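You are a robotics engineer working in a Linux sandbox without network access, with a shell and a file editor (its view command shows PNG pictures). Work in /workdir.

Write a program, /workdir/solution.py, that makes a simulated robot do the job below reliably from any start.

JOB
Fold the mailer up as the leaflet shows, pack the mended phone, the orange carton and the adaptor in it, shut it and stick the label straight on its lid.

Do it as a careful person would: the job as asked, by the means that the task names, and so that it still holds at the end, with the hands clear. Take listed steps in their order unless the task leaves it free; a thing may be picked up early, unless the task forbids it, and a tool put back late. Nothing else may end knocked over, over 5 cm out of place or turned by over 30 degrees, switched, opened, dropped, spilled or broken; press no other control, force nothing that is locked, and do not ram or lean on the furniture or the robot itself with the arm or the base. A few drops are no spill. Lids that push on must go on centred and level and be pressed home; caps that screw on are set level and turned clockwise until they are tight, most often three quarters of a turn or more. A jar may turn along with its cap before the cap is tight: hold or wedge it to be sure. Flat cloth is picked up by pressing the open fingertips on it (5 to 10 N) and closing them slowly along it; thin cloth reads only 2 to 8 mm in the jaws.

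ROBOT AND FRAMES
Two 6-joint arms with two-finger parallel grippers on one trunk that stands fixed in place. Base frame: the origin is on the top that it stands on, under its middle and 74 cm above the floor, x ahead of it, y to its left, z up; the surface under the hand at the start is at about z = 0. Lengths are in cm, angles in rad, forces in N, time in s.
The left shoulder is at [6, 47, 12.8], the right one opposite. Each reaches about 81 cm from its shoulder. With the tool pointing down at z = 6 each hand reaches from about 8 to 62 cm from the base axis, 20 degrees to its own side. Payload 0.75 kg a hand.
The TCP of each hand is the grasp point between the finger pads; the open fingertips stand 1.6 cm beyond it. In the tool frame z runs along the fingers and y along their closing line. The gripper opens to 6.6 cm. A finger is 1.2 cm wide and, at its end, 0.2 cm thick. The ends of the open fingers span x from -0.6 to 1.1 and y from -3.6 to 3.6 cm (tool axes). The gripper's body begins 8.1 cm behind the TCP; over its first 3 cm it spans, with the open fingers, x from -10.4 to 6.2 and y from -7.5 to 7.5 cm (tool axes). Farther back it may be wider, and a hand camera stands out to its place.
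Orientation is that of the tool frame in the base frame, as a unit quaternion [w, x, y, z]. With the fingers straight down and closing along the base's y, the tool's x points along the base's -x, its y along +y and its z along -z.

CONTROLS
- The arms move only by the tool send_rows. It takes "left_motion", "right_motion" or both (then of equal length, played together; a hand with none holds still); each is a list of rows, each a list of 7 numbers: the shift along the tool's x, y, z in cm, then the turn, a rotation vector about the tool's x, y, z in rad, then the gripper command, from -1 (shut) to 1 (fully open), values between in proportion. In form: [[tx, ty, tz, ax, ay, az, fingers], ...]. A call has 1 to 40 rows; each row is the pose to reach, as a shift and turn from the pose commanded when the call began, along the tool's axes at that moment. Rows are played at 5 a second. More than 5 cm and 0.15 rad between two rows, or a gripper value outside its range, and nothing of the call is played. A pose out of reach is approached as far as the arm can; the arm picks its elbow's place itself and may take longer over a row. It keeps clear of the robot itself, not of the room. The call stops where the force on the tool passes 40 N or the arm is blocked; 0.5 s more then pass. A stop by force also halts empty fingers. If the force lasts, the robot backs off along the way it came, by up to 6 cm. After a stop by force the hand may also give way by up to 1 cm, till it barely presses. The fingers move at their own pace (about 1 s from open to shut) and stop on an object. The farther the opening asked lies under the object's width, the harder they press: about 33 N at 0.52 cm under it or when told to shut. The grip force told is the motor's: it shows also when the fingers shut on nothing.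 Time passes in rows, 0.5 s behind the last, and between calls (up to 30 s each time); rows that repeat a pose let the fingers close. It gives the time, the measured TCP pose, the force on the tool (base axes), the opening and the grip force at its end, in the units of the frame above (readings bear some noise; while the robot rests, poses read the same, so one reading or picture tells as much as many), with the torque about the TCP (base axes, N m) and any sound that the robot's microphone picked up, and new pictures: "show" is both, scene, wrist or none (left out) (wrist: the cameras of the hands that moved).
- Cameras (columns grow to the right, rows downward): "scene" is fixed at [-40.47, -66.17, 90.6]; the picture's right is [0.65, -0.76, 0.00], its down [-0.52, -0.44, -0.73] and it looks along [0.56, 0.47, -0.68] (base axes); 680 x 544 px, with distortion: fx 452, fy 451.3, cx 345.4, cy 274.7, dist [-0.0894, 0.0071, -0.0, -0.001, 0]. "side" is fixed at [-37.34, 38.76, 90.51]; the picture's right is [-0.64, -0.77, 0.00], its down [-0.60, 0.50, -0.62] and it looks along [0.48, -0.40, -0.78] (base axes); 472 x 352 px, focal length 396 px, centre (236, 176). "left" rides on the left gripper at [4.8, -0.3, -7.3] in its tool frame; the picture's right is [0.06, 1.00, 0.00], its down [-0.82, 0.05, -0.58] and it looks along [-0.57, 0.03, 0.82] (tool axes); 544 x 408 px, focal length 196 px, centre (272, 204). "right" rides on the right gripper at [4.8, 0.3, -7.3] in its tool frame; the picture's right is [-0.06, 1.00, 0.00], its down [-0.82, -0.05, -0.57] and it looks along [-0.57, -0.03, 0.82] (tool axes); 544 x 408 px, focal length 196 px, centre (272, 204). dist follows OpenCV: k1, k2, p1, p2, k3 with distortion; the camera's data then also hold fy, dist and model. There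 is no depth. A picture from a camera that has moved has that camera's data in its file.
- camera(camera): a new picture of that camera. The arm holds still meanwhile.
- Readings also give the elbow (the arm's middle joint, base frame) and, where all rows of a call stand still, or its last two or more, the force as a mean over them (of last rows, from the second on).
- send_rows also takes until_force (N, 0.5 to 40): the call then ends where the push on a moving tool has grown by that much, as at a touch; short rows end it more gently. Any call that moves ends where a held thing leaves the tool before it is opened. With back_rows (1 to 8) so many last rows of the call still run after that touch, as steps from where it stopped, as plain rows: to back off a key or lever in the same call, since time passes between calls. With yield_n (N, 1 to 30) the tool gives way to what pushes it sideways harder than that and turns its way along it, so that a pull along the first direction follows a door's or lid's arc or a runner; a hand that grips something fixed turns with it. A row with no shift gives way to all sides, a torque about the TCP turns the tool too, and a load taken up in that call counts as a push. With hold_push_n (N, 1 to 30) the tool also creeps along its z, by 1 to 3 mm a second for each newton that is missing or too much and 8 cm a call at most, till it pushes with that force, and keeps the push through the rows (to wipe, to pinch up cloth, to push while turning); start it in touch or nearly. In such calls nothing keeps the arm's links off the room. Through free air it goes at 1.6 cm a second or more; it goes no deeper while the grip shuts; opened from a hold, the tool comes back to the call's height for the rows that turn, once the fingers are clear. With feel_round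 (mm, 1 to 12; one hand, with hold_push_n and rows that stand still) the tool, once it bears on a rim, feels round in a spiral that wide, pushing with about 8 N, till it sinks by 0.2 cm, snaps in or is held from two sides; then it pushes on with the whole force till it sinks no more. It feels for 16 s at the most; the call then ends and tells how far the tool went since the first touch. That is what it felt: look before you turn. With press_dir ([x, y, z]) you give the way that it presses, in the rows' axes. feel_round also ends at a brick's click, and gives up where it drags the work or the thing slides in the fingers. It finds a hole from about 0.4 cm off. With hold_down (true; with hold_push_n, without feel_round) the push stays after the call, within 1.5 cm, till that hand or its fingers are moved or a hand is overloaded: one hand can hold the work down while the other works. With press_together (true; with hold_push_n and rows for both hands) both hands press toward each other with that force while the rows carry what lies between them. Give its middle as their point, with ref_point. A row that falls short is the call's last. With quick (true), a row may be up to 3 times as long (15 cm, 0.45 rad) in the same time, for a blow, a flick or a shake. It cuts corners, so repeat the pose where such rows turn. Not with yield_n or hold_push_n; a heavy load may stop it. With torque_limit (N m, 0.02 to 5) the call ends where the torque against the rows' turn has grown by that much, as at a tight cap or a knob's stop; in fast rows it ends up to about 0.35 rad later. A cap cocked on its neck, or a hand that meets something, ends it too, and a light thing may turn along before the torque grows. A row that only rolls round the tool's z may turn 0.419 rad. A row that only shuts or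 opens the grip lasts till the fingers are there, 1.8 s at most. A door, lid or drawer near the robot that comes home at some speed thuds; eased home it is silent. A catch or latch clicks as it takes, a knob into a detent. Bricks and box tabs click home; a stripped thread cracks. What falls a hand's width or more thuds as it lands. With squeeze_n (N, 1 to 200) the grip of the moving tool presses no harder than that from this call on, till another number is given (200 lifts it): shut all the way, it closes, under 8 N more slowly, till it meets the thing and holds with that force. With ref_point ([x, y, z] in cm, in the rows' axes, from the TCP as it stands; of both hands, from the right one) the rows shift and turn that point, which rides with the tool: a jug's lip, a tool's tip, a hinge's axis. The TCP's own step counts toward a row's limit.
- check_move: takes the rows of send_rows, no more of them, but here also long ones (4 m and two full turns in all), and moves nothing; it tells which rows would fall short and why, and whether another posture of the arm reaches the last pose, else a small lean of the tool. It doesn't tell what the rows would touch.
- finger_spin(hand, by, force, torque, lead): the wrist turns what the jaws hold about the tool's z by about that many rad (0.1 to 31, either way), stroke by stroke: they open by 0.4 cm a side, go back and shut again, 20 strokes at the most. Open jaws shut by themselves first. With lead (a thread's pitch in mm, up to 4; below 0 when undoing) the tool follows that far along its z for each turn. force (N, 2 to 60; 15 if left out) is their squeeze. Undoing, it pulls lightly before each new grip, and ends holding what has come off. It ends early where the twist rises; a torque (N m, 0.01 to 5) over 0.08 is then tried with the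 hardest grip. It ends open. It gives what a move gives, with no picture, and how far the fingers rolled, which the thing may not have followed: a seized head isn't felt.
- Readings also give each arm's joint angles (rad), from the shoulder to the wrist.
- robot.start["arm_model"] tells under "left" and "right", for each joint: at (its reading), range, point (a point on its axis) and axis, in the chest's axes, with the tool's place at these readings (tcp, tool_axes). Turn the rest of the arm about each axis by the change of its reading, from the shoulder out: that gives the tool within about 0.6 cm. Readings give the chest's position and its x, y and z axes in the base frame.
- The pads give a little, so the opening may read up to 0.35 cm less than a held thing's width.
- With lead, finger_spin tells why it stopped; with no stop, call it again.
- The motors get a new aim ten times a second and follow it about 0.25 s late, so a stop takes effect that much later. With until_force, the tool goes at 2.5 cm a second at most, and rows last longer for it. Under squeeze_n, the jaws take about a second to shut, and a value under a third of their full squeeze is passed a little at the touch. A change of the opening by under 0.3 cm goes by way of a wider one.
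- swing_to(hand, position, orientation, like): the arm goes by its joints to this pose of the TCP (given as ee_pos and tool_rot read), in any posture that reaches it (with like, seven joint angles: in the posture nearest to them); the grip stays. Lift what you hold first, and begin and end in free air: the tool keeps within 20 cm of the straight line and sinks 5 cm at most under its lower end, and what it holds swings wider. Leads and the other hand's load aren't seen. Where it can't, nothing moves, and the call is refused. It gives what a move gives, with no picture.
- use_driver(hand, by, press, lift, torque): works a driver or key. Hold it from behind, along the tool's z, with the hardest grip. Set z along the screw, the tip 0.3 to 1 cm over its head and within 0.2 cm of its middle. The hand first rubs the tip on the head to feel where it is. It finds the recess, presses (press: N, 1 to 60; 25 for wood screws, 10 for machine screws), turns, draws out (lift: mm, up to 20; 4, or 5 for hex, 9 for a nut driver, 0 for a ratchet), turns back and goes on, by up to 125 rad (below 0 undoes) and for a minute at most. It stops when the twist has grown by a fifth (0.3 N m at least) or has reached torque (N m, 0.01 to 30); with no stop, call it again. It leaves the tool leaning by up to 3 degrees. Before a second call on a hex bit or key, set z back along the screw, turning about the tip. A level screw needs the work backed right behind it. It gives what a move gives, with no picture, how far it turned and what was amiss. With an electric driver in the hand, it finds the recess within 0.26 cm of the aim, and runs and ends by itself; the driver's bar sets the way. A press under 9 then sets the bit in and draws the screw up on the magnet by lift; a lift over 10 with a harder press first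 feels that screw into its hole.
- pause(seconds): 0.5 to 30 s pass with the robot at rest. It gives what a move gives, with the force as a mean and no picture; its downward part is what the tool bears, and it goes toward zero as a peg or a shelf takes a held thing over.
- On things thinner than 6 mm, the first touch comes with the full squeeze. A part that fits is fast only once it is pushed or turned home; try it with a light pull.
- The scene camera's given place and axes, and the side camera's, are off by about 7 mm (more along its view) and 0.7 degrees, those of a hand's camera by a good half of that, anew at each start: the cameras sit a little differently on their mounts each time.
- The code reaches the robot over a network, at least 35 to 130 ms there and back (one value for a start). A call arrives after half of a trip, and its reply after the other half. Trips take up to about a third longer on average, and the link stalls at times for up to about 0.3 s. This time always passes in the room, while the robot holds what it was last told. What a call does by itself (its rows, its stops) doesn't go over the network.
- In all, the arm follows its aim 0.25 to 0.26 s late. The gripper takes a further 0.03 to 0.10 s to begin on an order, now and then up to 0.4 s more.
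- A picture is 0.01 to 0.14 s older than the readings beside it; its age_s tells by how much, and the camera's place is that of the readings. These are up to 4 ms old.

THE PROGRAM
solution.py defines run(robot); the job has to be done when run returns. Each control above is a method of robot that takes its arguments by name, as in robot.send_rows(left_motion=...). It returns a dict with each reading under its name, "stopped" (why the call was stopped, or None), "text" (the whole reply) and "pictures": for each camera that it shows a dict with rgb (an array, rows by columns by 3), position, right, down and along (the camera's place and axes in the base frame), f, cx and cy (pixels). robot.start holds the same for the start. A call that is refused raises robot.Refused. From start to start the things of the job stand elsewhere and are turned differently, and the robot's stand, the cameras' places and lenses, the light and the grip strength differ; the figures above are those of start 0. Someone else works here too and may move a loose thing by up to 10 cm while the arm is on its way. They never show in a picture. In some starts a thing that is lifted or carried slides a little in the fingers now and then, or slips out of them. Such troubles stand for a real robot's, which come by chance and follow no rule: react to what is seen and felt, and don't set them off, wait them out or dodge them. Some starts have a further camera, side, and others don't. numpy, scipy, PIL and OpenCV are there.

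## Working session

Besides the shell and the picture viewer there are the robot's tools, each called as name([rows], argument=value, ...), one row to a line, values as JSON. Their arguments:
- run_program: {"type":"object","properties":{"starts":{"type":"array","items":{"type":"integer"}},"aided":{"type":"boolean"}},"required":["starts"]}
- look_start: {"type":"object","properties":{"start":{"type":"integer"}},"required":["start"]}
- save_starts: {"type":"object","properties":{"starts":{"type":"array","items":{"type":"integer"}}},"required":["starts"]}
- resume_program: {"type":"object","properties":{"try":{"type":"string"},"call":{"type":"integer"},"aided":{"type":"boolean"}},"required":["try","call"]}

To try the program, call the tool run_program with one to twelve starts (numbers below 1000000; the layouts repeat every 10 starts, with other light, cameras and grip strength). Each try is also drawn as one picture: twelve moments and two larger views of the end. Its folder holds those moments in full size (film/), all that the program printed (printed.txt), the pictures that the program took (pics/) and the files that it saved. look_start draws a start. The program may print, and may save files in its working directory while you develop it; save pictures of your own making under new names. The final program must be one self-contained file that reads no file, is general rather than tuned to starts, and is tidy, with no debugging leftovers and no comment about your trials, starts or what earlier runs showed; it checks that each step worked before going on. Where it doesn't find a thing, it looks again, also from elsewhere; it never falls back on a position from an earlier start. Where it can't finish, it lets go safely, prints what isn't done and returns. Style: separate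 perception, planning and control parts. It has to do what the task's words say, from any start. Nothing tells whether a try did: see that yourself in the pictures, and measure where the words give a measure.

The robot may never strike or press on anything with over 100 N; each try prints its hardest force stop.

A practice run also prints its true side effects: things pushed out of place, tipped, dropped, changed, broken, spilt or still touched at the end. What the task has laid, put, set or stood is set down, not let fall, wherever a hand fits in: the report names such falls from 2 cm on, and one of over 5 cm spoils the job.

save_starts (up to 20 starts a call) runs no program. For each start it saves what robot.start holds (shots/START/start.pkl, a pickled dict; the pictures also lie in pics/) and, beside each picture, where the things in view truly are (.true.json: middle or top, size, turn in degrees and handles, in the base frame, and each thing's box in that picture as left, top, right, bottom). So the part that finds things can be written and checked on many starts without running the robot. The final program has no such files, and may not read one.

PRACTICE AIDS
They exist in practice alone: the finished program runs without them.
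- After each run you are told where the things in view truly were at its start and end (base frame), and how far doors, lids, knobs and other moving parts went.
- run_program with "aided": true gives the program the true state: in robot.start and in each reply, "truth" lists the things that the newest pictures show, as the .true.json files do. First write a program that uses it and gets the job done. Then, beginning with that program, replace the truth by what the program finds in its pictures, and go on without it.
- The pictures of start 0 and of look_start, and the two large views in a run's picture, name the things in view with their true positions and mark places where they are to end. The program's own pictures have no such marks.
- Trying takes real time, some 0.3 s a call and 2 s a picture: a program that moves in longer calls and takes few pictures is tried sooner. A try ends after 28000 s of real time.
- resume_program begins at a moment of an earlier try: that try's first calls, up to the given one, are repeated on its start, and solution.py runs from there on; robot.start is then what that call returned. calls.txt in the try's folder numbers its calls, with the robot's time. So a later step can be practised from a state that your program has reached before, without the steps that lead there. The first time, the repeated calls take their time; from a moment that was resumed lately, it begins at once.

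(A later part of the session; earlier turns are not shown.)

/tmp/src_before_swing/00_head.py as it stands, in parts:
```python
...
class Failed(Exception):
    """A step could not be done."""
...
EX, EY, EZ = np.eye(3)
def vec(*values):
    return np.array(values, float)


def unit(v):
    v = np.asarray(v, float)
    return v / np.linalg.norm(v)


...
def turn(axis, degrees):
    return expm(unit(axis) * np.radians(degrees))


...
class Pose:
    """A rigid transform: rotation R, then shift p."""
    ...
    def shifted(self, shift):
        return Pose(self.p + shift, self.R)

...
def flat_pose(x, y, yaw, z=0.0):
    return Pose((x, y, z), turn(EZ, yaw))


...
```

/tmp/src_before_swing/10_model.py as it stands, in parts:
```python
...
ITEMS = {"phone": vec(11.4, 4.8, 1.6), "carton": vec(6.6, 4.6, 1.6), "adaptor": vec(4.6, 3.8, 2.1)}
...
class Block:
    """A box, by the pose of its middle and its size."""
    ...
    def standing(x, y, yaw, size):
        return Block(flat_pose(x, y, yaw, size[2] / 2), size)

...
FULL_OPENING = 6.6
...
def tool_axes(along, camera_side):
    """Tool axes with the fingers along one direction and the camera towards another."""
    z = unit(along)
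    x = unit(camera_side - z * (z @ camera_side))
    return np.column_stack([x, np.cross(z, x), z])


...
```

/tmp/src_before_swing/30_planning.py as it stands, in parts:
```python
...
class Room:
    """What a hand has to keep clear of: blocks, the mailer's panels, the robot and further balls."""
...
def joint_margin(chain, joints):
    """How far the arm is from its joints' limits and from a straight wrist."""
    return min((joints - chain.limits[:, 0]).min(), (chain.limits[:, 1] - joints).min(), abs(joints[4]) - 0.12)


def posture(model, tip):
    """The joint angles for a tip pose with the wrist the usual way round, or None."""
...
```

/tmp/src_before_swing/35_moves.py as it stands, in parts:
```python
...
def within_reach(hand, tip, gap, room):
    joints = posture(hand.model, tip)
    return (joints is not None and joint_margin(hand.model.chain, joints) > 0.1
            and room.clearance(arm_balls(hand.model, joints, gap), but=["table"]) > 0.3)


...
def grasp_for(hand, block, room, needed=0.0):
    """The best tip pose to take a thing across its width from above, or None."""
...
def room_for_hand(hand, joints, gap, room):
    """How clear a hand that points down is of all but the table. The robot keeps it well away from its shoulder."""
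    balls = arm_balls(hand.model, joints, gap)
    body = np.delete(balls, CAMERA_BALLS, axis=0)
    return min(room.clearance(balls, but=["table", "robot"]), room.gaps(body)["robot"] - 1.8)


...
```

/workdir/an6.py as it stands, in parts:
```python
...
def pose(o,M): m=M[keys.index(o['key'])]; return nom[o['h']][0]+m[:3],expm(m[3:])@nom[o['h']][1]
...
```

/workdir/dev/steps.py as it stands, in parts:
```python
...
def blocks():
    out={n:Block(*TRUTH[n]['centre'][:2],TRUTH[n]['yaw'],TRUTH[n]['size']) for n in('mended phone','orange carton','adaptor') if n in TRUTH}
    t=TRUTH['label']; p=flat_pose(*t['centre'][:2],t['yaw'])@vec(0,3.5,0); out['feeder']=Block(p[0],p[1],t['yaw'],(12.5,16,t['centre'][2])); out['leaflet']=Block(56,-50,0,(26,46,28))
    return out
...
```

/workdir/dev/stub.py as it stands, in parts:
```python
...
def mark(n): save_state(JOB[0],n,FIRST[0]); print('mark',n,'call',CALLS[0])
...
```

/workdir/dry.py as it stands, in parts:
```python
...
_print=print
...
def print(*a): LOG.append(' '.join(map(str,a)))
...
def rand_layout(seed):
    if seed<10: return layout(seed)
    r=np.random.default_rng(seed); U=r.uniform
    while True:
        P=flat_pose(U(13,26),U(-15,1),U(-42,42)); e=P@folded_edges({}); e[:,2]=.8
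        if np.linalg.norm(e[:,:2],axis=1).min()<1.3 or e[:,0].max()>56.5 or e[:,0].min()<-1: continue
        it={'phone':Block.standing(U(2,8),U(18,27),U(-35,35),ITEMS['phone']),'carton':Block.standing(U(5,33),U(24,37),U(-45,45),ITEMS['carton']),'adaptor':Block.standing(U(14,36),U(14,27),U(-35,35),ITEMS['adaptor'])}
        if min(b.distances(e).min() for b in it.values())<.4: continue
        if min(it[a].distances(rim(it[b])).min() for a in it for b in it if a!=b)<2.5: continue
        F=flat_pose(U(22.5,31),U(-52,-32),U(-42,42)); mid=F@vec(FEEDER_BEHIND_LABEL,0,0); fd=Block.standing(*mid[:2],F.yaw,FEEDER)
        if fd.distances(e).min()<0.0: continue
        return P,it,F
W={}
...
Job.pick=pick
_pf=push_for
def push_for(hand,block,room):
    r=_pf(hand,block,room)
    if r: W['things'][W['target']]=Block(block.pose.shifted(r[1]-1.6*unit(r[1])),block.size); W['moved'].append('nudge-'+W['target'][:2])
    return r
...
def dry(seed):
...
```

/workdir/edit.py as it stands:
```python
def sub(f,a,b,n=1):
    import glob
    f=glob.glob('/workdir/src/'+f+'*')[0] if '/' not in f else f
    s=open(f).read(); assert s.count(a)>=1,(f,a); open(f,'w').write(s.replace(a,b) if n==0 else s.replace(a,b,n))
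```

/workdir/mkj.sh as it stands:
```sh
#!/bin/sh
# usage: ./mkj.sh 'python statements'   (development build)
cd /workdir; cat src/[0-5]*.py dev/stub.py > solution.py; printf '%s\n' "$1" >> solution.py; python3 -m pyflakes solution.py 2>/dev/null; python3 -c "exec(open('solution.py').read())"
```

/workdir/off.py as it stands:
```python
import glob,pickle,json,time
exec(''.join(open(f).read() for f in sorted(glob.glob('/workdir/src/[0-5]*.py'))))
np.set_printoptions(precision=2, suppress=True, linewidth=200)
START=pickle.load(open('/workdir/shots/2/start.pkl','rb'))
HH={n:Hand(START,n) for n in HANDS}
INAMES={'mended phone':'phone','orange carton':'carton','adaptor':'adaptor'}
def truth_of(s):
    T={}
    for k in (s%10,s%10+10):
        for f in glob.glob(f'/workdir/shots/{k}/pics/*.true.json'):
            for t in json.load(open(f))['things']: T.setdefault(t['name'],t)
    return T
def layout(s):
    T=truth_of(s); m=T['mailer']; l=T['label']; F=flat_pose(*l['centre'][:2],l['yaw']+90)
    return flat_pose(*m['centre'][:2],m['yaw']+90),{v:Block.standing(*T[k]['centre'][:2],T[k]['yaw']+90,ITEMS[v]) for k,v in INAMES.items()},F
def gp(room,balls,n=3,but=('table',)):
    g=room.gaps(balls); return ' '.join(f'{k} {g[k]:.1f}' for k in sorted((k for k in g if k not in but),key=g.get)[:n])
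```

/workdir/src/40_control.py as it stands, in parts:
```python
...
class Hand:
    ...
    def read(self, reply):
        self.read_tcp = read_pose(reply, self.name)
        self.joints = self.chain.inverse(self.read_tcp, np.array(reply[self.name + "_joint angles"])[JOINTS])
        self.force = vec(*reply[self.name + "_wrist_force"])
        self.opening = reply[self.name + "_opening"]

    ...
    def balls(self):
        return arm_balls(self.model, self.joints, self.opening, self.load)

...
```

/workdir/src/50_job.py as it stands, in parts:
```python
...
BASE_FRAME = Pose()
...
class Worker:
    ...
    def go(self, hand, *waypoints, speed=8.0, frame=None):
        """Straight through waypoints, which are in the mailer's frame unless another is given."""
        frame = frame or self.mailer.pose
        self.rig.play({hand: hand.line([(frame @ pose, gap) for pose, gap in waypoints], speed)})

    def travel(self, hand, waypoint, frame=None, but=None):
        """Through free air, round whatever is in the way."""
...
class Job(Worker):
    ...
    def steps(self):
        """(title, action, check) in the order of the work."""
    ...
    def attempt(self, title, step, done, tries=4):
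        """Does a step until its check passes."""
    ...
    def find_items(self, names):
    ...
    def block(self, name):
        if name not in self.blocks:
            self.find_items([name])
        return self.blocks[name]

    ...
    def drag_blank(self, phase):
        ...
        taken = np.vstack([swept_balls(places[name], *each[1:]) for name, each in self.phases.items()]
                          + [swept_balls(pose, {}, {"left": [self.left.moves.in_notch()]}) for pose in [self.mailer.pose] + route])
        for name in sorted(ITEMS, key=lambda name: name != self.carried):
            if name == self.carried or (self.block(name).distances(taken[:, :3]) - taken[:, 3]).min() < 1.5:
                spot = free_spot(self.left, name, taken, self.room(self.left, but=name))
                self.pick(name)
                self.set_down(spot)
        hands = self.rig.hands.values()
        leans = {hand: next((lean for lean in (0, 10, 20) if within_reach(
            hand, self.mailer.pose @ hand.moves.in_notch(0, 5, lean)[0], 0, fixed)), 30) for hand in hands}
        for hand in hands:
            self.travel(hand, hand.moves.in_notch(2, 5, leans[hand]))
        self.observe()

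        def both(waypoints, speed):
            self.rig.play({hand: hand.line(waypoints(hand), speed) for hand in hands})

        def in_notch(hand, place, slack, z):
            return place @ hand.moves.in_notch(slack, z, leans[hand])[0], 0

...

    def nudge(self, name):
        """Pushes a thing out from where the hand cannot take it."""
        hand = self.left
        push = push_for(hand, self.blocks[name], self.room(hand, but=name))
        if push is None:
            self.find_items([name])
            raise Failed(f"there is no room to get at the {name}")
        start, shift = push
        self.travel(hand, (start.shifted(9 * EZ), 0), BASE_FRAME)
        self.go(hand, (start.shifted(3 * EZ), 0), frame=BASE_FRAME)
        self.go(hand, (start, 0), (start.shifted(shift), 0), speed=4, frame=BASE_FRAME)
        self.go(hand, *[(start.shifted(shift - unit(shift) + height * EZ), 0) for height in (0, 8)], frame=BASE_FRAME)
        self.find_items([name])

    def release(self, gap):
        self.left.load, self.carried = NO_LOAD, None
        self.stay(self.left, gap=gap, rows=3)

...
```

View /workdir/start0/pics/000_scene.png

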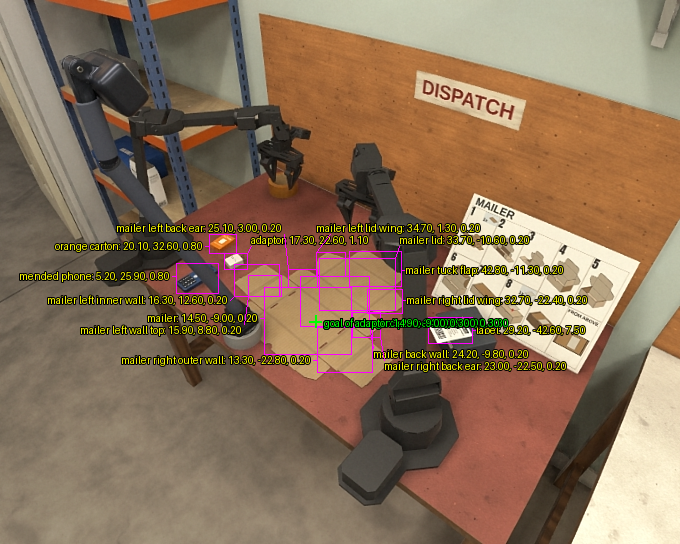

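```bash
cd /workdir; cat > /tmp/p6.py <<'EOF'
import sys; sys.argv=['x']; __name__='m'
exec(open('/workdir/dry.py').read())
room=Room({})
for s in list(range(10))+[35,54,27,65,37]:
    P,it,F=rand_layout(s); msg=''
    for h in HH.values():
        msg+=f' {h.name}:'+''.join(('+' if within_reach(h,P@h.moves.in_notch(0,5,l)[0],0,room) else 'p' if posture(h.model,P@h.moves.in_notch(0,5,l)[0]) is not None else '-') for l in range(0,61,10))
    _print(s,P.p[:2],round(P.yaw),msg)
h=HH['left']
for x,y in((13,34.5),(10,33.5),(15,36),(17,38),(19,41),(2,34)):
    out=unit(vec(x-6,y-47,0)); r=[]
    for lean in(0,10,25,35):
        t=Pose((x,y,1.6),turn(np.cross(EZ,out),lean)@tool_axes(-EZ,-out)); q=posture(h.model,t); q2=posture(h.model,t.shifted(9*EZ))
        r.append('--' if q is None else f'{room_for_hand(h,q,0,room):.1f}/{joint_margin(h.chain,q):.2f}/{q2 is not None}')
    _print(x,y,r)
EOF
OMP_NUM_THREADS=1 timeout 550 python3 /tmp/p6.py; sed -n 80,200p dev/stub.py
```

```text
0 [14.5 -9. ] -5  left:+++++++ right:+++++++
1 [ 22.3 -12.7] 22  left:+++++++ right:+++++++
2 [19.9 -4.8] -12  left:+++++++ right:+++++++
3 [16.6 -5.7] -11  left:+++++++ right:+++++++
4 [17.5 -6.2] 0  left:+++++++ right:+++++++
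5 [16.9 -6.4] -14  left:+++++++ right:+++++++
6 [20.8 -0.5] 37  left:+++++++ right:+++++++
7 [ 16.4 -10.8] -2  left:+++++++ right:+++++++
8 [ 17.7 -13.5] 34  left:+++++++ right:+++++++
9 [24.7 -4. ] -28  left:-++++++ right:+++++++
35 [ 25.31 -13.45] -42  left:----+++ right:+++++++
54 [ 23.74 -13.22] -40  left:----+++ right:+++++++
27 [24.57  0.52] -41  left:-++++++ right:+++++++
65 [ 22.69 -12.64] -36  left:---++++ right:+++++++
37 [ 22.86 -11.31] -39  left:---++++ right:+++++++
13 34.5 ['-0.4/0.37/True', '0.6/0.47/True', '1.3/0.62/True', '1.5/0.72/True']
10 33.5 ['-0.6/0.36/True', '0.3/0.47/True', '1.1/0.61/True', '1.2/0.71/True']
15 36 ['-0.5/0.37/True', '0.4/0.47/True', '1.2/0.62/True', '1.3/0.71/True']
17 38 ['-0.5/0.37/True', '0.4/0.47/True', '1.2/0.62/True', '1.3/0.71/True']
19 41 ['-0.4/0.37/True', '0.6/0.47/True', '1.3/0.62/True', '1.4/0.72/True']
2 34 ['-1.1/0.35/True', '-0.2/0.45/True', '0.6/0.60/True', '0.7/0.69/True']
        def f(self,views,*a,_real=getattr(Mailer,meth,None),_n=meth,**k):
            dump(_n,views=views,args=a); msg=''; r=True
            if _real and 'mailer' not in USE_TRUTH: t=time.time(); r=_real(self,views,*a,**k); msg=f' [{_n[0]}{self.usual_misfit:.0f}]'
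            if self.pose is None: return r
            if 'mailer' in TRUTH:
                P,A=true_mailer()
                if 'mailer' in USE_TRUTH: self.pose,self.angles=P,A
                else:
                    e=self.pose.minus(P); msg+=f' ERR {e[:2]} {np.degrees(e[5]):.1f} '+' '.join(f'{k}{self.angles.get(k,0)-v:+.0f}' for k,v in A.items() if abs(self.angles.get(k,0)-v)>5)
                print(f'  c{CALLS[0]} {P.p[:2]} {P.yaw:.0f} t{TRUTH["mailer"]["tilt"]}',fmt({k:v for k,v in A.items() if abs(v-LAST.get(k,0))>2.5}),msg); LAST.update({k:v for k,v in A.items() if abs(v-LAST.get(k,0))>2.5})
            else: print(f'  c{CALLS[0]} {self.pose.p[:2]} {self.pose.yaw:.0f}',fmt({k:v for k,v in self.angles.items() if abs(v-LAST.get(k,0))>2.5}),msg); LAST.update({k:v for k,v in self.angles.items() if abs(v-LAST.get(k,0))>2.5})
            return r
        setattr(Mailer,meth,f)
    def item(name,views,mailer,*a,_real=g.get('locate_item')):
        dump('item'+name,views=views,args=a)
        if 'items' in USE_TRUTH: return true_item(name) if LONG[name] in TRUTH else None
        r=_real(name,views,mailer,*a); t=true_item(name) if LONG[name] in TRUTH else None
        print('  ',name,None if r is None else (r.pose.p.round(1),round(r.pose.yaw)),'' if t is None or r is None else f'ERR {(r.pose.p-t.pose.p)[:2]} {wrap(r.pose.yaw-t.pose.yaw,180):.0f}',np.array(DEBUG[-1])); return r
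    def label(views,*a,_real=g.get('locate_label')):
        dump('label',views=views,args=a)
        if 'label' in USE_TRUTH: return true_label() if 'label' in TRUTH else None
        r=_real(views,*a); t=true_label() if 'label' in TRUTH else None
        print('   label',None if r is None else (r.p.round(1),round(r.yaw)),'' if t is None or r is None else f'ERR {(r.p-t.p)[:2]} {wrap(r.yaw-t.yaw):.0f}',np.array(DEBUG[-1])); return r
    def held(view,tip,_real=g.get('locate_held_label')):
        dump('held',views=view,args=(tip,)); t=TRUTH.get('label'); T=None
        if t:
            c=tip.inv()@vec(*t['centre']); T=(c[2]+4.5,Pose((c[0],0,0)))
        if 'label' in USE_TRUTH: print('   held',T[0],T[1].p); return T if abs(c[1])<2 and 0<c[2]<5 else None
        r=_real(view,tip); print('   held',r and (r[0].round(1),r[1].p.round(1),np.degrees(logm(r[1].R)).round(0)),'TRUE',T and (T[0].round(1),T[1].p.round(1)),DEBUG[-1][0]); return r
    for n in('lies_in_box','locate_stuck_label','find_blank'):
        def f(*a,_real=g[n],_n=n):
            r=_real(*a); print('  ',_n,(r.p,round(r.yaw,1)) if isinstance(r,Pose) else r,np.array(DEBUG[-1])); return r
        g[n]=f
    g['locate_item'],g['locate_label'],g['locate_held_label']=item,label,held
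LAST={}
def run(robot):
    wrap_perception()
    if RESUME: job,begin,first=load_state(robot,RESUME)
    else: _note(robot.start); job,begin,first=Job(Spy(robot)),0,robot.start
    JOB[0]=job; steps=job.steps(); FIRST[0]=first
    for number,step in list(enumerate(steps))[begin:STOP]:
        save_state(job,number,first); STEP[0]=step[0]; print(f'## {number} {step[0][:26]} c{CALLS[0]} {CLOCK[0]:.0f}s')
        try: job.attempt(*step)
        except Failed as e: print('GIVEN UP',e); break
        except Exception: print(traceback.format_exc()); return
    else:
        save_state(job,number+1,first); print('END call',CALLS[0])
        if STOP>len(steps): job.finish()
    for n in list(LONG.values())+['label']:
        if n in TRUTH and job.mailer.pose: t=TRUTH[n]; print(n,(job.mailer.pose.inv()@vec(*t['centre'])).round(1),round(wrap(t['yaw']-job.mailer.pose.yaw,180)),t['tilt'],t['foot_top_z'],end='; ')

def brief(h,t,cams=('side',),keys=None):
    j=JOB[0]
    for c in cams:
        if c in j.rig.fixed_cameras or c in j.rig.hands: j.rig.look(c)
    P,A=true_mailer(); Bi=P.inv(); s=h.moves.suffix; e=(Bi@h.tip).minus(Bi@h.goal)
    print(f'  c{CALLS[0]}',t,'tip',(Bi@h.tip).p.round(1),'err',e[:3].round(1),'F',(Bi.R@h.force).round(0),'w',h.opening,
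          ' '.join(f'{k[:6]}={A.get(k,0):.0f}' for k in keys or ('outer'+s,'top'+s,'inner'+s,'front','back')),P.p[:2].round(1),round(P.yaw,1),TRUTH['mailer']['tilt'],'clk',j.rig.clicks)
FIRST=[None]
def mark(n): save_state(JOB[0],n,FIRST[0]); print('mark',n,'call',CALLS[0])
EXP=None
_run=run
def run(robot):
    if not EXP: return _run(robot)
    wrap_perception(); job,begin,FIRST[0]=load_state(robot,RESUME); JOB[0]=job
    try: EXP(job)
    except Exception: print(traceback.format_exc())

def _release(self,gap,_r=Job.release):
    P=true_mailer()[0] if 'mailer' in TRUTH else self.mailer.pose
    if DBG: self.rig.look('scene'); P=true_mailer()[0]; print('   release tip',(P.inv()@self.left.tip).p,'goal',(self.mailer.pose.inv()@self.left.goal).p,'box moved',(self.mailer.pose.inv()@P).p)
    _r(self,gap)
Job.release=_release; DBG=False

def snap(cams=('right',)):
    for c in cams:
        v=JOB[0].rig.look(c); cv2.imwrite(f'snap_{CALLS[0]:04d}_{c}.png',v.rgb[...,::-1])
```

```bash
cd /workdir && cp -r src src_v2 && python3 - <<'EOF'
exec(open('/workdir/edit.py').read())
s=open('src/35_moves.py').read()
i=s.index('def push_for(')
s=s[:i]+'''def ways_to_slide(block, out):
    """(tip pose, opening, direction, free play) of the ways to slide a thing; `out` points away from the shoulder.

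    The shut fingers push on one of its sides, or the hand leans along it and draws it out by its long sides.
    """
    for axis, sign, lean in product((0, 1), (1, -1), (10, 25)):
        way = sign * block.pose.R[:, axis]
        behind = block.pose.p - way * (block.size[axis] / 2 + 2.1)
        yield Pose((*behind[:2], 0.5), turn(np.cross(EZ, out), lean) @ tool_axes(-EZ, -out)), 0, way, 1.6
    along = block.pose.R[:, 0] * np.sign(block.pose.R[:, 0] @ out)
    for lean in (25, 40):
        axes = turn(np.cross(EZ, along), lean) @ tool_axes(-EZ, -along)
        yield Pose((*block.pose.p[:2], 0.8), axes), FULL_OPENING, out, 0


def slide_for(hand, block, room):
    """The best (tip pose, opening, shift) to slide a thing to where it can be taken, or None."""
    out, options = unit((block.pose.p - hand.chain.points[0]) * [1, 1, 0]), []
    for (start, gap, way, play), distance in product(ways_to_slide(block, out), (5, 8, 11, 14)):
        shift = (distance + play) * way
        moved = [Block(block.pose.shifted(k * way), block.size) for k in range(2, distance + 1)]
        postures = [posture(hand.model, start.shifted(d)) for d in (9 * EZ, 0 * EZ, shift)]
        if all(joints is not None for joints in postures) and grasp_for(hand, moved[-1], room, 0.7):
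            clearance = min([room_for_hand(hand, joints, gap, room) for joints in postures]
                            + [room.clearance(each.balls(), but=["table"]) for each in moved])
            if clearance > -1.2:
                options.append((min(clearance, 1) - distance / 10 - gap / 10, start, gap, shift))
    return max(options, key=lambda option: option[0])[1:] if options else None
'''
open('src/35_moves.py','w').write(s)
s=open('src/50_job.py').read()
i=s.index('    def nudge('); j=s.index('    def release(')
s=s[:i]+'''    def nudge(self, name):
        """Slides a thing out from where the hand cannot take it."""
        hand = self.left
        slide = slide_for(hand, self.blocks[name], self.room(hand, but=name))
        if slide is None:
            self.find_items([name])
            raise Failed(f"there is no room to get at the {name}")
        start, gap, shift = slide
        end = start.shifted(shift if gap else shift - unit(shift))
        self.travel(hand, (start.shifted(9 * EZ), gap), BASE_FRAME)
        self.go(hand, (start.shifted(3 * EZ), gap), frame=BASE_FRAME)
        self.go(hand, (start, gap), *[(start, 0)] * 2, (start.shifted(shift), 0), speed=4, frame=BASE_FRAME)
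        self.go(hand, (end, gap), (end, gap), (end.shifted(8 * EZ), gap), frame=BASE_FRAME)
        self.find_items([name])

'''+s[j:]
open('src/50_job.py','w').write(s)
sub('50','''next((lean for lean in (0, 10, 20) if within_reach(
            hand, self.mailer.pose @ hand.moves.in_notch(0, 5, lean)[0], 0, fixed)), 30)''','''next((lean for lean in (0, 10, 20, 30) if within_reach(
            hand, self.mailer.pose @ hand.moves.in_notch(0, 5, lean)[0], 0, fixed)), 40)''')
s=open('dry.py').read()
s=s.replace('_pf=push_for','_pf=slide_for').replace('def push_for','def slide_for').replace("block.pose.shifted(r[1]-1.6*unit(r[1])),block.size); W['moved'].append('nudge-'","block.pose.shifted(r[2]-(0 if r[1] else 1.6)*unit(r[2])),block.size); W['moved'].append(('draw-' if r[1] else 'nudge-')")
s=s.replace("        F=flat_pose(U(22.5","        if np.linalg.norm(it['carton'].pose.p[:2]-(6,47))<13.3: continue\n        F=flat_pose(U(22.5")
open('dry.py','w').write(s)
EOF
cat > /tmp/p5.py <<'EOF'
import sys; sys.argv=['x']; __name__='m'
exec(open('/workdir/dry.py').read())
h=HH['left']; room=Room({})
for yaw in(-40,-20,0,20,40):
    _print('yaw',yaw)
    for y in range(40,29,-2):
        row=''
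        for x in range(2,24,2):
            b=Block.standing(x,y,yaw,ITEMS['carton'])
            if np.hypot(x-6,y-47)<12.9: row+=' .'; continue
            if grasp_for(h,b,room): row+=' g'; continue
            r=_pf(h,b,room); row+=' X' if not r else ' d' if r[1] else ' p'
        _print(f'{y:3d}',row)
for s in (2,4,6,35,54): dry(s)
EOF
OMP_NUM_THREADS=1 timeout 550 python3 /tmp/p5.py; ls runs | tail -12
```

```text
yaw -40
 40  . . . . . . . . d g g
 38  . . . . . . . d g g g
 36  . . . . . . d d g g g
 34  p X X X d d p g g g g
 32  p p p d p p g g g g g
 30  p p p p g g g g g g g
yaw -20
 40  . . . . . . . . d g g
 38  . . . . . . . d p g g
 36  . . . . . . d d g g g
 34  p p p X X d d p g g g
 32  p p p p p d p g g g g
 30  p p p p p g g g g g g
yaw 0
 40  . . . . . . . . d p g
 38  . . . . . . . X d p g
 36  . . . . . . X d p g g
126_start145
126_start146
127_start211
127_start212
127_start214
127_start215
127_start218
127_start220
127_start224
127_start226
127_start227
127_start229<string>:36: RuntimeWarning: invalid value encountered in divide
numpy/linalg/_linalg.py:2431: RuntimeWarning: invalid value encountered in det
  r = _umath_linalg.det(a, signature=signature)
Traceback (most recent call last):
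  File "/tmp/p5.py", line 12, in <module>
    r=_pf(h,b,room); row+=' X' if not r else ' d' if r[1] else ' p'
  File "<string>", line 1538, in slide_for
  File "<string>", line 1097, in posture
  File "<string>", line 344, in joints_for
  File "<string>", line 293, in inverse
  File "<string>", line 97, in minus
  File "<string>", line 51, in logm
  File "scipy/spatial/transform/_rotation.pyx", line 1159, in scipy.spatial.transform._rotation.Rotation.from_matrix
numpy.linalg.LinAlgError: SVD did not converge
```

```bash
cd /workdir && python3 - <<'EOF'
exec(open('/workdir/edit.py').read())
sub('35','along = block.pose.R[:, 0] * np.sign(block.pose.R[:, 0] @ out)','along = block.pose.R[:, 0] * np.copysign(1, block.pose.R[:, 0] @ out)')
EOF
sed -i 's/for yaw in(-40,-20,0,20,40)/for yaw in(0,20,40)/' /tmp/p5.py; OMP_NUM_THREADS=1 timeout 550 python3 /tmp/p5.py; ls -d runs/12[5-7]*; grep "^##" runs/127_start214/log.txt | head -30;  grep "^##" runs/127_start229/log.txt | head -3; ls runs/127_start214 | grep state | head -40 | tr '\n' ' '
```

```text
yaw 0
 40  . . . . . . . . d p g
 38  . . . . . . . X d p g
 36  . . . . . . X d p g g
 34  X X p p p p p p p g g
 32  p p p p p p p p g g g
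 30  p p p p p p g g g g g
yaw 20
 40  . . . . . . . . X d p
 38  . . . . . . . X p p g
 36  . . . . . . p p p p g
 34  X X p p p p p p p g g
 32  p p p p p p p p g g g
 30  p p p p p p g g g g g
yaw 40
 40  . . . . . . . . p p p
 38  . . . . . . . p p p p
 36  . . . . . . p p p p g
 34  d X X X p p p p p g g
 32  p d p p p p p p g g g
 30  g p p p p p g g g g g
2 OK M [20. -5.] -12 F [ 24. -47.] 12 ['ad', 'nudge-ca'] 16s take the label/r-trunk -1.5 || 
4 OK M [18. -6.] 0 F [ 29. -34.] 0 ['ph', 'ad', 'nudge-ca'] 18s  || 
6 OK M [21. -0.] 37 F [ 28. -48.] -34 ['ph', 'ad', 'nudge-ca'] 18s  || 
35 OK M [ 25. -13.] -42 F [ 23. -51.] 7 ['ad'] 18s take the label/r-trunk -1.3 || 
54 OK M [ 24. -13.] -40 F [ 24. -51.] -33 ['ad'] 14s take the label/r-trunk -0.8 || 
runs/125_start204
runs/126_start127
runs/126_start129
runs/126_start145
runs/126_start146
runs/127_start211
runs/127_start212
runs/127_start214
runs/127_start215
runs/127_start218
runs/127_start220
runs/127_start224
runs/127_start226
runs/127_start227
runs/127_start229
## 0 find the mailer and the th c0 0s
## 1 bring the mailer to its pl c40 54s
## 2 lift the front edge c80 118s
## 3 crease the front wall c117 184s
## 4 fold the back wall c130 200s
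## 5 fold the front wall c153 228s
## 6 prop the back wall c176 256s
## 7 turn the left back ear in c206 303s
## 8 turn the left front ear in c231 345s
## 9 roll the left side over c241 361s
## 10 bring the mailer to its pl c280 399s
## 11 turn the right back ear in c298 420s
## 12 turn the right front ear i c317 452s
## 13 roll the right side over c327 469s
## 14 fold the right wing c366 506s
## 15 fold the left wing c378 533s
## 16 fold the tuck flap c396 567s
## 17 bring the mailer to its pl c410 587s
## 18 pack the phone c422 599s
## 19 pack the carton c448 632s
## 20 pack the adaptor c478 670s
## 21 shut the lid c500 702s
## 22 take the label c514 721s
## 23 lay the label on the lid c526 744s
## 24 stick the label down, stra c546 783s
## 0 find the mailer and the th c0 0s
## 1 bring the mailer to its pl c38 50s
## 2 lift the front edge c65 89s
state_00.pkl state_01.pkl state_02.pkl state_03.pkl state_04.pkl state_05.pkl state_06.pkl state_07.pkl state_08.pkl state_09.pkl state_10.pkl state_11.pkl state_12.pkl state_13.pkl state_14.pkl state_15.pkl state_16.pkl state_17.pkl state_18.pkl state_19.pkl state_20.pkl state_21.pkl state_22.pkl state_23.pkl state_24.pkl state_25.pkl 
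```

```bash
cd /workdir && grep "^## 19" runs/127_start212/log.txt; cat > /tmp/e.py <<'EOF'
RESUME='127_start229/state_01.pkl'; STOP=2; LOUD=True
_wr=within_reach
def within_reach(hand,tip,gap,room):
    if sys._getframe(1).f_code.co_name=='<genexpr>' and 'lean' in sys._getframe(1).f_locals and hand.name=='left': return False
    return _wr(hand,tip,gap,room)
EOF
./mkj.sh "$(cat /tmp/e.py)"
```

```text
## 19 pack the carton c439 598s
```

resume_program(try="127_start229", call=38, aided=true)

```text
start 229: the program ran to its end; ended at 87 s after 27 calls; force stops 0; side effects: none; picture: runs/128_start229/film.png
truly, at the start (base frame, cm): mailer middle [24.7, -4.0, 0.2], turned -118.0 degrees; mended phone middle [6.5, 25.7, 0.8], turned -79.0 degrees; mailer inside top [25.0, -4.2, 0.3], turned -118.0 degrees; orange carton middle [30.3, 26.9, 0.8], turned -83.0 degrees; adaptor middle [19.7, 19.6, 1.1], turned -99.0 degrees; label middle [26.3, -40.2, 7.5], turned -63.0 degrees; mailer left inner wall middle [34.8, 15.1, 0.2], turned to 0.0 degrees (shut 90.0, open 0.0); mailer left wall top middle [33.0, 11.8, 0.2], turned to 0.0 degrees (shut 90.0, open 0.0); mailer left outer wall middle [31.2, 8.3, 0.2], turned to 0.0 degrees (shut 90.0, open 0.0); mailer back wall middle [33.3, -8.5, 0.2], turned to -0.0 degrees (shut 90.0, open 0.0); mailer lid middle [41.7, -13.0, 0.2], turned to -0.0 degrees (shut 90.0, open 0.0); mailer left back ear middle [39.1, 2.8, 0.2], turned to 0.0 degrees (shut 90.0, open 0.0); mailer right back ear middle [27.2, -19.7, 0.2], turned to 0.0 degrees (shut 90.0, open 0.0); mailer right lid wing middle [36.2, -23.5, 0.2], turned to 0.0 degrees (shut 90.0, open 0.0); mailer left front ear middle [22.2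, 11.8, 0.2], turned to -0.0 degrees (shut 90.0, open 0.0); mailer right outer wall middle [18.2, -16.2, 0.2], turned to 0.0 degrees (shut 90.0, open 0.0)
truly, at the end (base frame, cm): mailer middle [24.5, -4.2, 0.2], turned -90.0 degrees; mended phone middle [6.5, 25.7, 0.8], turned -79.0 degrees; mailer inside top [24.9, -4.2, 0.3], turned -90.0 degrees; orange carton middle [30.3, 26.9, 0.8], turned -83.0 degrees; adaptor middle [30.8, 35.8, 1.1], turned -116.0 degrees; label middle [26.3, -40.2, 7.5], turned -63.0 degrees; mailer left back ear middle [34.0, 8.6, 0.2], turned to 0.0 degrees (shut 90.0, open 0.0); mailer right back ear middle [34.2, -16.9, 0.2], turned to 0.0 degrees (shut 90.0, open 0.0); mailer right lid wing middle [43.9, -16.0, 0.2], turned to 0.0 degrees (shut 90.0, open 0.0); mailer left lid wing middle [43.7, 7.7, 0.2], turned to 0.1 degrees (shut 90.0, open 0.0); mailer left outer wall middle [24.5, 9.7, 0.2], turned to 0.0 degrees (shut 90.0, open 0.0); mailer left wall top middle [24.4, 13.5, 0.2], turned to 0.0 degrees (shut 90.0, open 0.0); mailer back wall middle [34.3, -4.2, 0.2], turned to -0.0 degrees (shut 90.0, open 0.0); mailer right outer wall middle [24.6, -18.1, 0.2], turned to -0.0 degrees (shut 90.0, open 0.0); mailer lid middle [43.8, -4.1, 0.2], turned to 0.0 degrees (shut 90.0, open 0.0); mailer right wall top middle [24.6, -22.0, 0.2], turned to 0.0 degrees (shut 90.0, open 0.0)
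truly, parts that move: mailer left inner wall turns from 90 (shut) to 0 (open) degrees: 0 at the start, 0 to 0 on the way, 0 at the end; mailer left wall top turns from 90 (shut) to 0 (open) degrees: 0 at the start, 0 to 0 on the way, 0 at the end; mailer left outer wall turns from 90 (shut) to 0 (open) degrees: 0 at the start, 0 to 0 on the way, 0 at the end; mailer back wall turns from 90 (shut) to 0 (open) degrees: -0 at the start, -0 to -0 on the way, -0 at the end; mailer lid turns from 90 (shut) to 0 (open) degrees: -0 at the start, -0 to -0 on the way, 0 at the end; mailer left back ear turns from 90 (shut) to 0 (open) degrees: 0 at the start, 0 to 0 on the way, 0 at the end; mailer right back ear turns from 90 (shut) to 0 (open) degrees: 0 at the start, 0 to 0 on the way, 0 at the end; mailer right lid wing turns from 90 (shut) to 0 (open) degrees: 0 at the start, 0 to 0 on the way, 0 at the end
## 1 bring the mailer to its pl c38 0s
   adaptor (array([18.7, 19.5,  1. ]), 171) ERR [-0.96 -0.1 ] 0 [0.85 0.96]
   adaptor (array([18.7, 19.5,  1. ]), 172) ERR [-0.95 -0.06] 1 [0.84 1.  ]
  c57 [24.7 -4. ] -28 t0   [t9] ERR [-0.23 -0.  ] -0.1 
  c65 [24.5 -4.2] 0 t0   [t5] ERR [-0.17 -0.14] 0.2 
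END call 65
mended phone [-17.7  30.1   0.8] -79 0 [0.0, 1.6]; orange carton [ 6.1 31.2  0.8] -83 0 [0.0, 1.6]; adaptor [ 6.6 40.1  1.1] 64 0 [0.0, 2.1]; label [  1.8 -35.9   7.5] -63 0 [7.4, 7.6];
```

```bash
cd /workdir && cat > /tmp/e.py <<'EOF'
RESUME='127_start212/state_19.pkl'; LOUD=True
def EXP(job):
    h=job.left
    job.nudge('carton'); b=job.blocks['carton']; print('after push',b.pose.p,b.pose.yaw)
    along=b.pose.R[:,0]*np.sign(b.pose.R[0,0]); axes=turn(np.cross(EZ,along),40)@tool_axes(-EZ,-along)
    s=Pose((*b.pose.p[:2],0.8),axes); e=Pose((12.6,34.3,0.8),axes); G=FULL_OPENING
    job.travel(h,(s.shifted(9*EZ),G),BASE_FRAME); job.go(h,(s,G),(s,0),(s,0),(e,0),speed=4,frame=BASE_FRAME)
    job.go(h,(e,G),(e,G),(e.shifted(8*EZ),G),frame=BASE_FRAME); job.find_items(['carton']); b=job.blocks['carton']; print('placed',b.pose.p,b.pose.yaw); mark(50)
    r=slide_for(h,b,job.room(h,but='carton')); print('slide',r and (r[0].p,r[1],r[2]))
    job.attempt(*job.steps()[19]); print(job.packed)
EOF
./mkj.sh "$(cat /tmp/e.py)"
```

```text
(no output)
```

resume_program(try="127_start212", call=439, aided=true)

```text
start 212: the program ran to its end; ended at 668 s after 45 calls; force stops 0; side effects: none; picture: runs/129_start212/film.png
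truly, at the start (base frame, cm): mailer middle [19.9, -4.8, 0.2], turned -102.0 degrees; mended phone middle [6.2, 21.9, 0.8], turned -108.0 degrees; mailer inside top [20.3, -4.9, 0.3], turned -102.0 degrees; orange carton middle [6.2, 33.3, 0.8], turned -110.0 degrees; adaptor middle [27.7, 23.9, 1.1], turned -108.0 degrees; label middle [24.0, -46.6, 7.5], turned -78.0 degrees; mailer left inner wall middle [24.6, 16.3, 0.2], turned to 0.0 degrees (shut 90.0, open 0.0); mailer back wall middle [29.4, -6.9, 0.2], turned to -0.0 degrees (shut 90.0, open 0.0); mailer left wall top middle [23.7, 12.5, 0.2], turned to 0.0 degrees (shut 90.0, open 0.0); mailer left back ear middle [32.0, 5.6, 0.2], turned to 0.0 degrees (shut 90.0, open 0.0); mailer left outer wall middle [22.9, 8.7, 0.2], turned to 0.0 degrees (shut 90.0, open 0.0); mailer right back ear middle [26.6, -19.3, 0.2], turned to 0.0 degrees (shut 90.0, open 0.0); mailer lid middle [38.7, -8.9, 0.2], turned to -0.0 degrees (shut 90.0, open 0.0); mailer right outer wall middle [17.0, -18.4, 0.2], turned to 0.0 degrees (shut 90.0, open 0.0); mailer right lid wing middle [36.2, -20.5, 0.2], turned to 0.0 degrees (shut 90.0, open 0.0); mailer left lid wing middle [41.3, 2.6, 0.2], turned to 0.0 degrees (shut 90.0, open 0.0)
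truly, at the end (base frame, cm): mailer middle [28.1, 2.0, 0.2], turned -90.0 degrees; mended phone middle [31.5, 3.2, 1.1], turned 178.0 degrees; mailer inside top [28.5, 2.0, 0.3], turned -90.0 degrees; orange carton middle [26.0, 5.9, 1.1], turned -180.0 degrees; adaptor middle [31.2, 33.5, 1.1], turned -119.0 degrees; label middle [24.0, -46.6, 7.5], turned -78.0 degrees; mailer left wall top middle [28.1, 12.0, 7.3], turned to 82.2 degrees (shut 90.0, open 0.0); mailer left lid wing middle [33.1, 10.9, 13.5], turned to 94.9 degrees (shut 90.0, open 0.0); mailer front wall middle [21.7, 1.9, 3.7], turned to 85.0 degrees (shut 90.0, open 0.0); mailer left inner wall middle [28.1, 11.6, 3.8], turned to 97.1 degrees (shut 90.0, open 0.0); mailer left front ear middle [24.4, 12.0, 3.8], turned to 89.6 degrees (shut 90.0, open 0.0); mailer left outer wall middle [28.1, 12.3, 3.7], turned to 89.6 degrees (shut 90.0, open 0.0); mailer lid middle [35.7, 2.0, 13.2], turned to -0.5 degrees (shut 90.0, open 0.0); mailer left back ear middle [31.9, 12.0, 3.9], turned to 89.8 degrees (shut 90.0, open 0.0); mailer back wall middle [34.7, 2.0, 3.7], turned to 83.7 degrees (shut 90.0, open 0.0); mailer tuck flap middle [34.1, 2.0, 21.2], turned to 54.7 degrees (shut 90.0, open 0.0)
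truly, parts that move: mailer left inner wall turns from 90 (shut) to 0 (open) degrees: 0 at the start, -0.1 to 110.1 on the way, 97.1 at the end; mailer back wall turns from 90 (shut) to 0 (open) degrees: -0 at the start, -0 to 138.5 on the way, 83.7 at the end; mailer left wall top turns from 90 (shut) to 0 (open) degrees: 0 at the start, -0.1 to 91.4 on the way, 82.2 at the end; mailer left back ear turns from 90 (shut) to 0 (open) degrees: 0 at the start, -7.1 to 166.7 on the way, 89.8 at the end; mailer left outer wall turns from 90 (shut) to 0 (open) degrees: 0 at the start, 0 to 90.4 on the way, 89.6 at the end; mailer right back ear turns from 90 (shut) to 0 (open) degrees: 0 at the start, -101.6 to 168.6 on the way, 89.6 at the end; mailer lid turns from 90 (shut) to 0 (open) degrees: -0 at the start, -12.5 to 1.5 on the way, -0.5 at the end; mailer right outer wall turns from 90 (shut) to 0 (open) degrees: 0 at the start, -2.3 to 90.6 on the way, 89.6 at the end
   carton (array([16.2, 29.9,  0.8]), 168) ERR [-0.41  0.11] 1 [1.57 1.  ]
after push [16.19 29.91  0.8 ] 168.20552321103258
   carton (array([12.5, 34. ,  0.8]), 168) ERR [-0.61  0.  ] 0 [2.24 1.  ]
placed [12.49 34.    0.8 ] 168.37284944750778
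mark 50 call 454
slide (array([12.49, 34.  ,  0.8 ]), 6.6, array([ 2.23, -4.47, -0.  ]))
   carton (array([15. , 29.4,  0.8]), 167) ERR [-0.33  0.23] -1 [2.07 1.  ]
   carton (array([15.1, 29.3,  0.8]), 169) ERR [-0.22  0.11] 1 [0.68 1.  ]
   carton (array([15.1, 29.3,  0.8]), 169) ERR [-0.25  0.11] 1 [0.71 1.  ]
  c475 [28.1  1.9] 0 t0 innerL=97 back=84 topL=82 backearL=90 outerL=90 backearR=90 outerR=90 wingR=89 wingL=95 topR=81 front=87 innerR=99 frontearL=90 tuck=55 frontearR=90  [t6] ERR [-0.41  0.16] 0.5 topR+5 innerR-6
  c484 [28.1  2. ] 0 t0   [t5] ERR [-0.47  0.08] 0.6 topR+5 innerR-6
   lies_in_box True [0.56]
{'carton', 'phone'}
```

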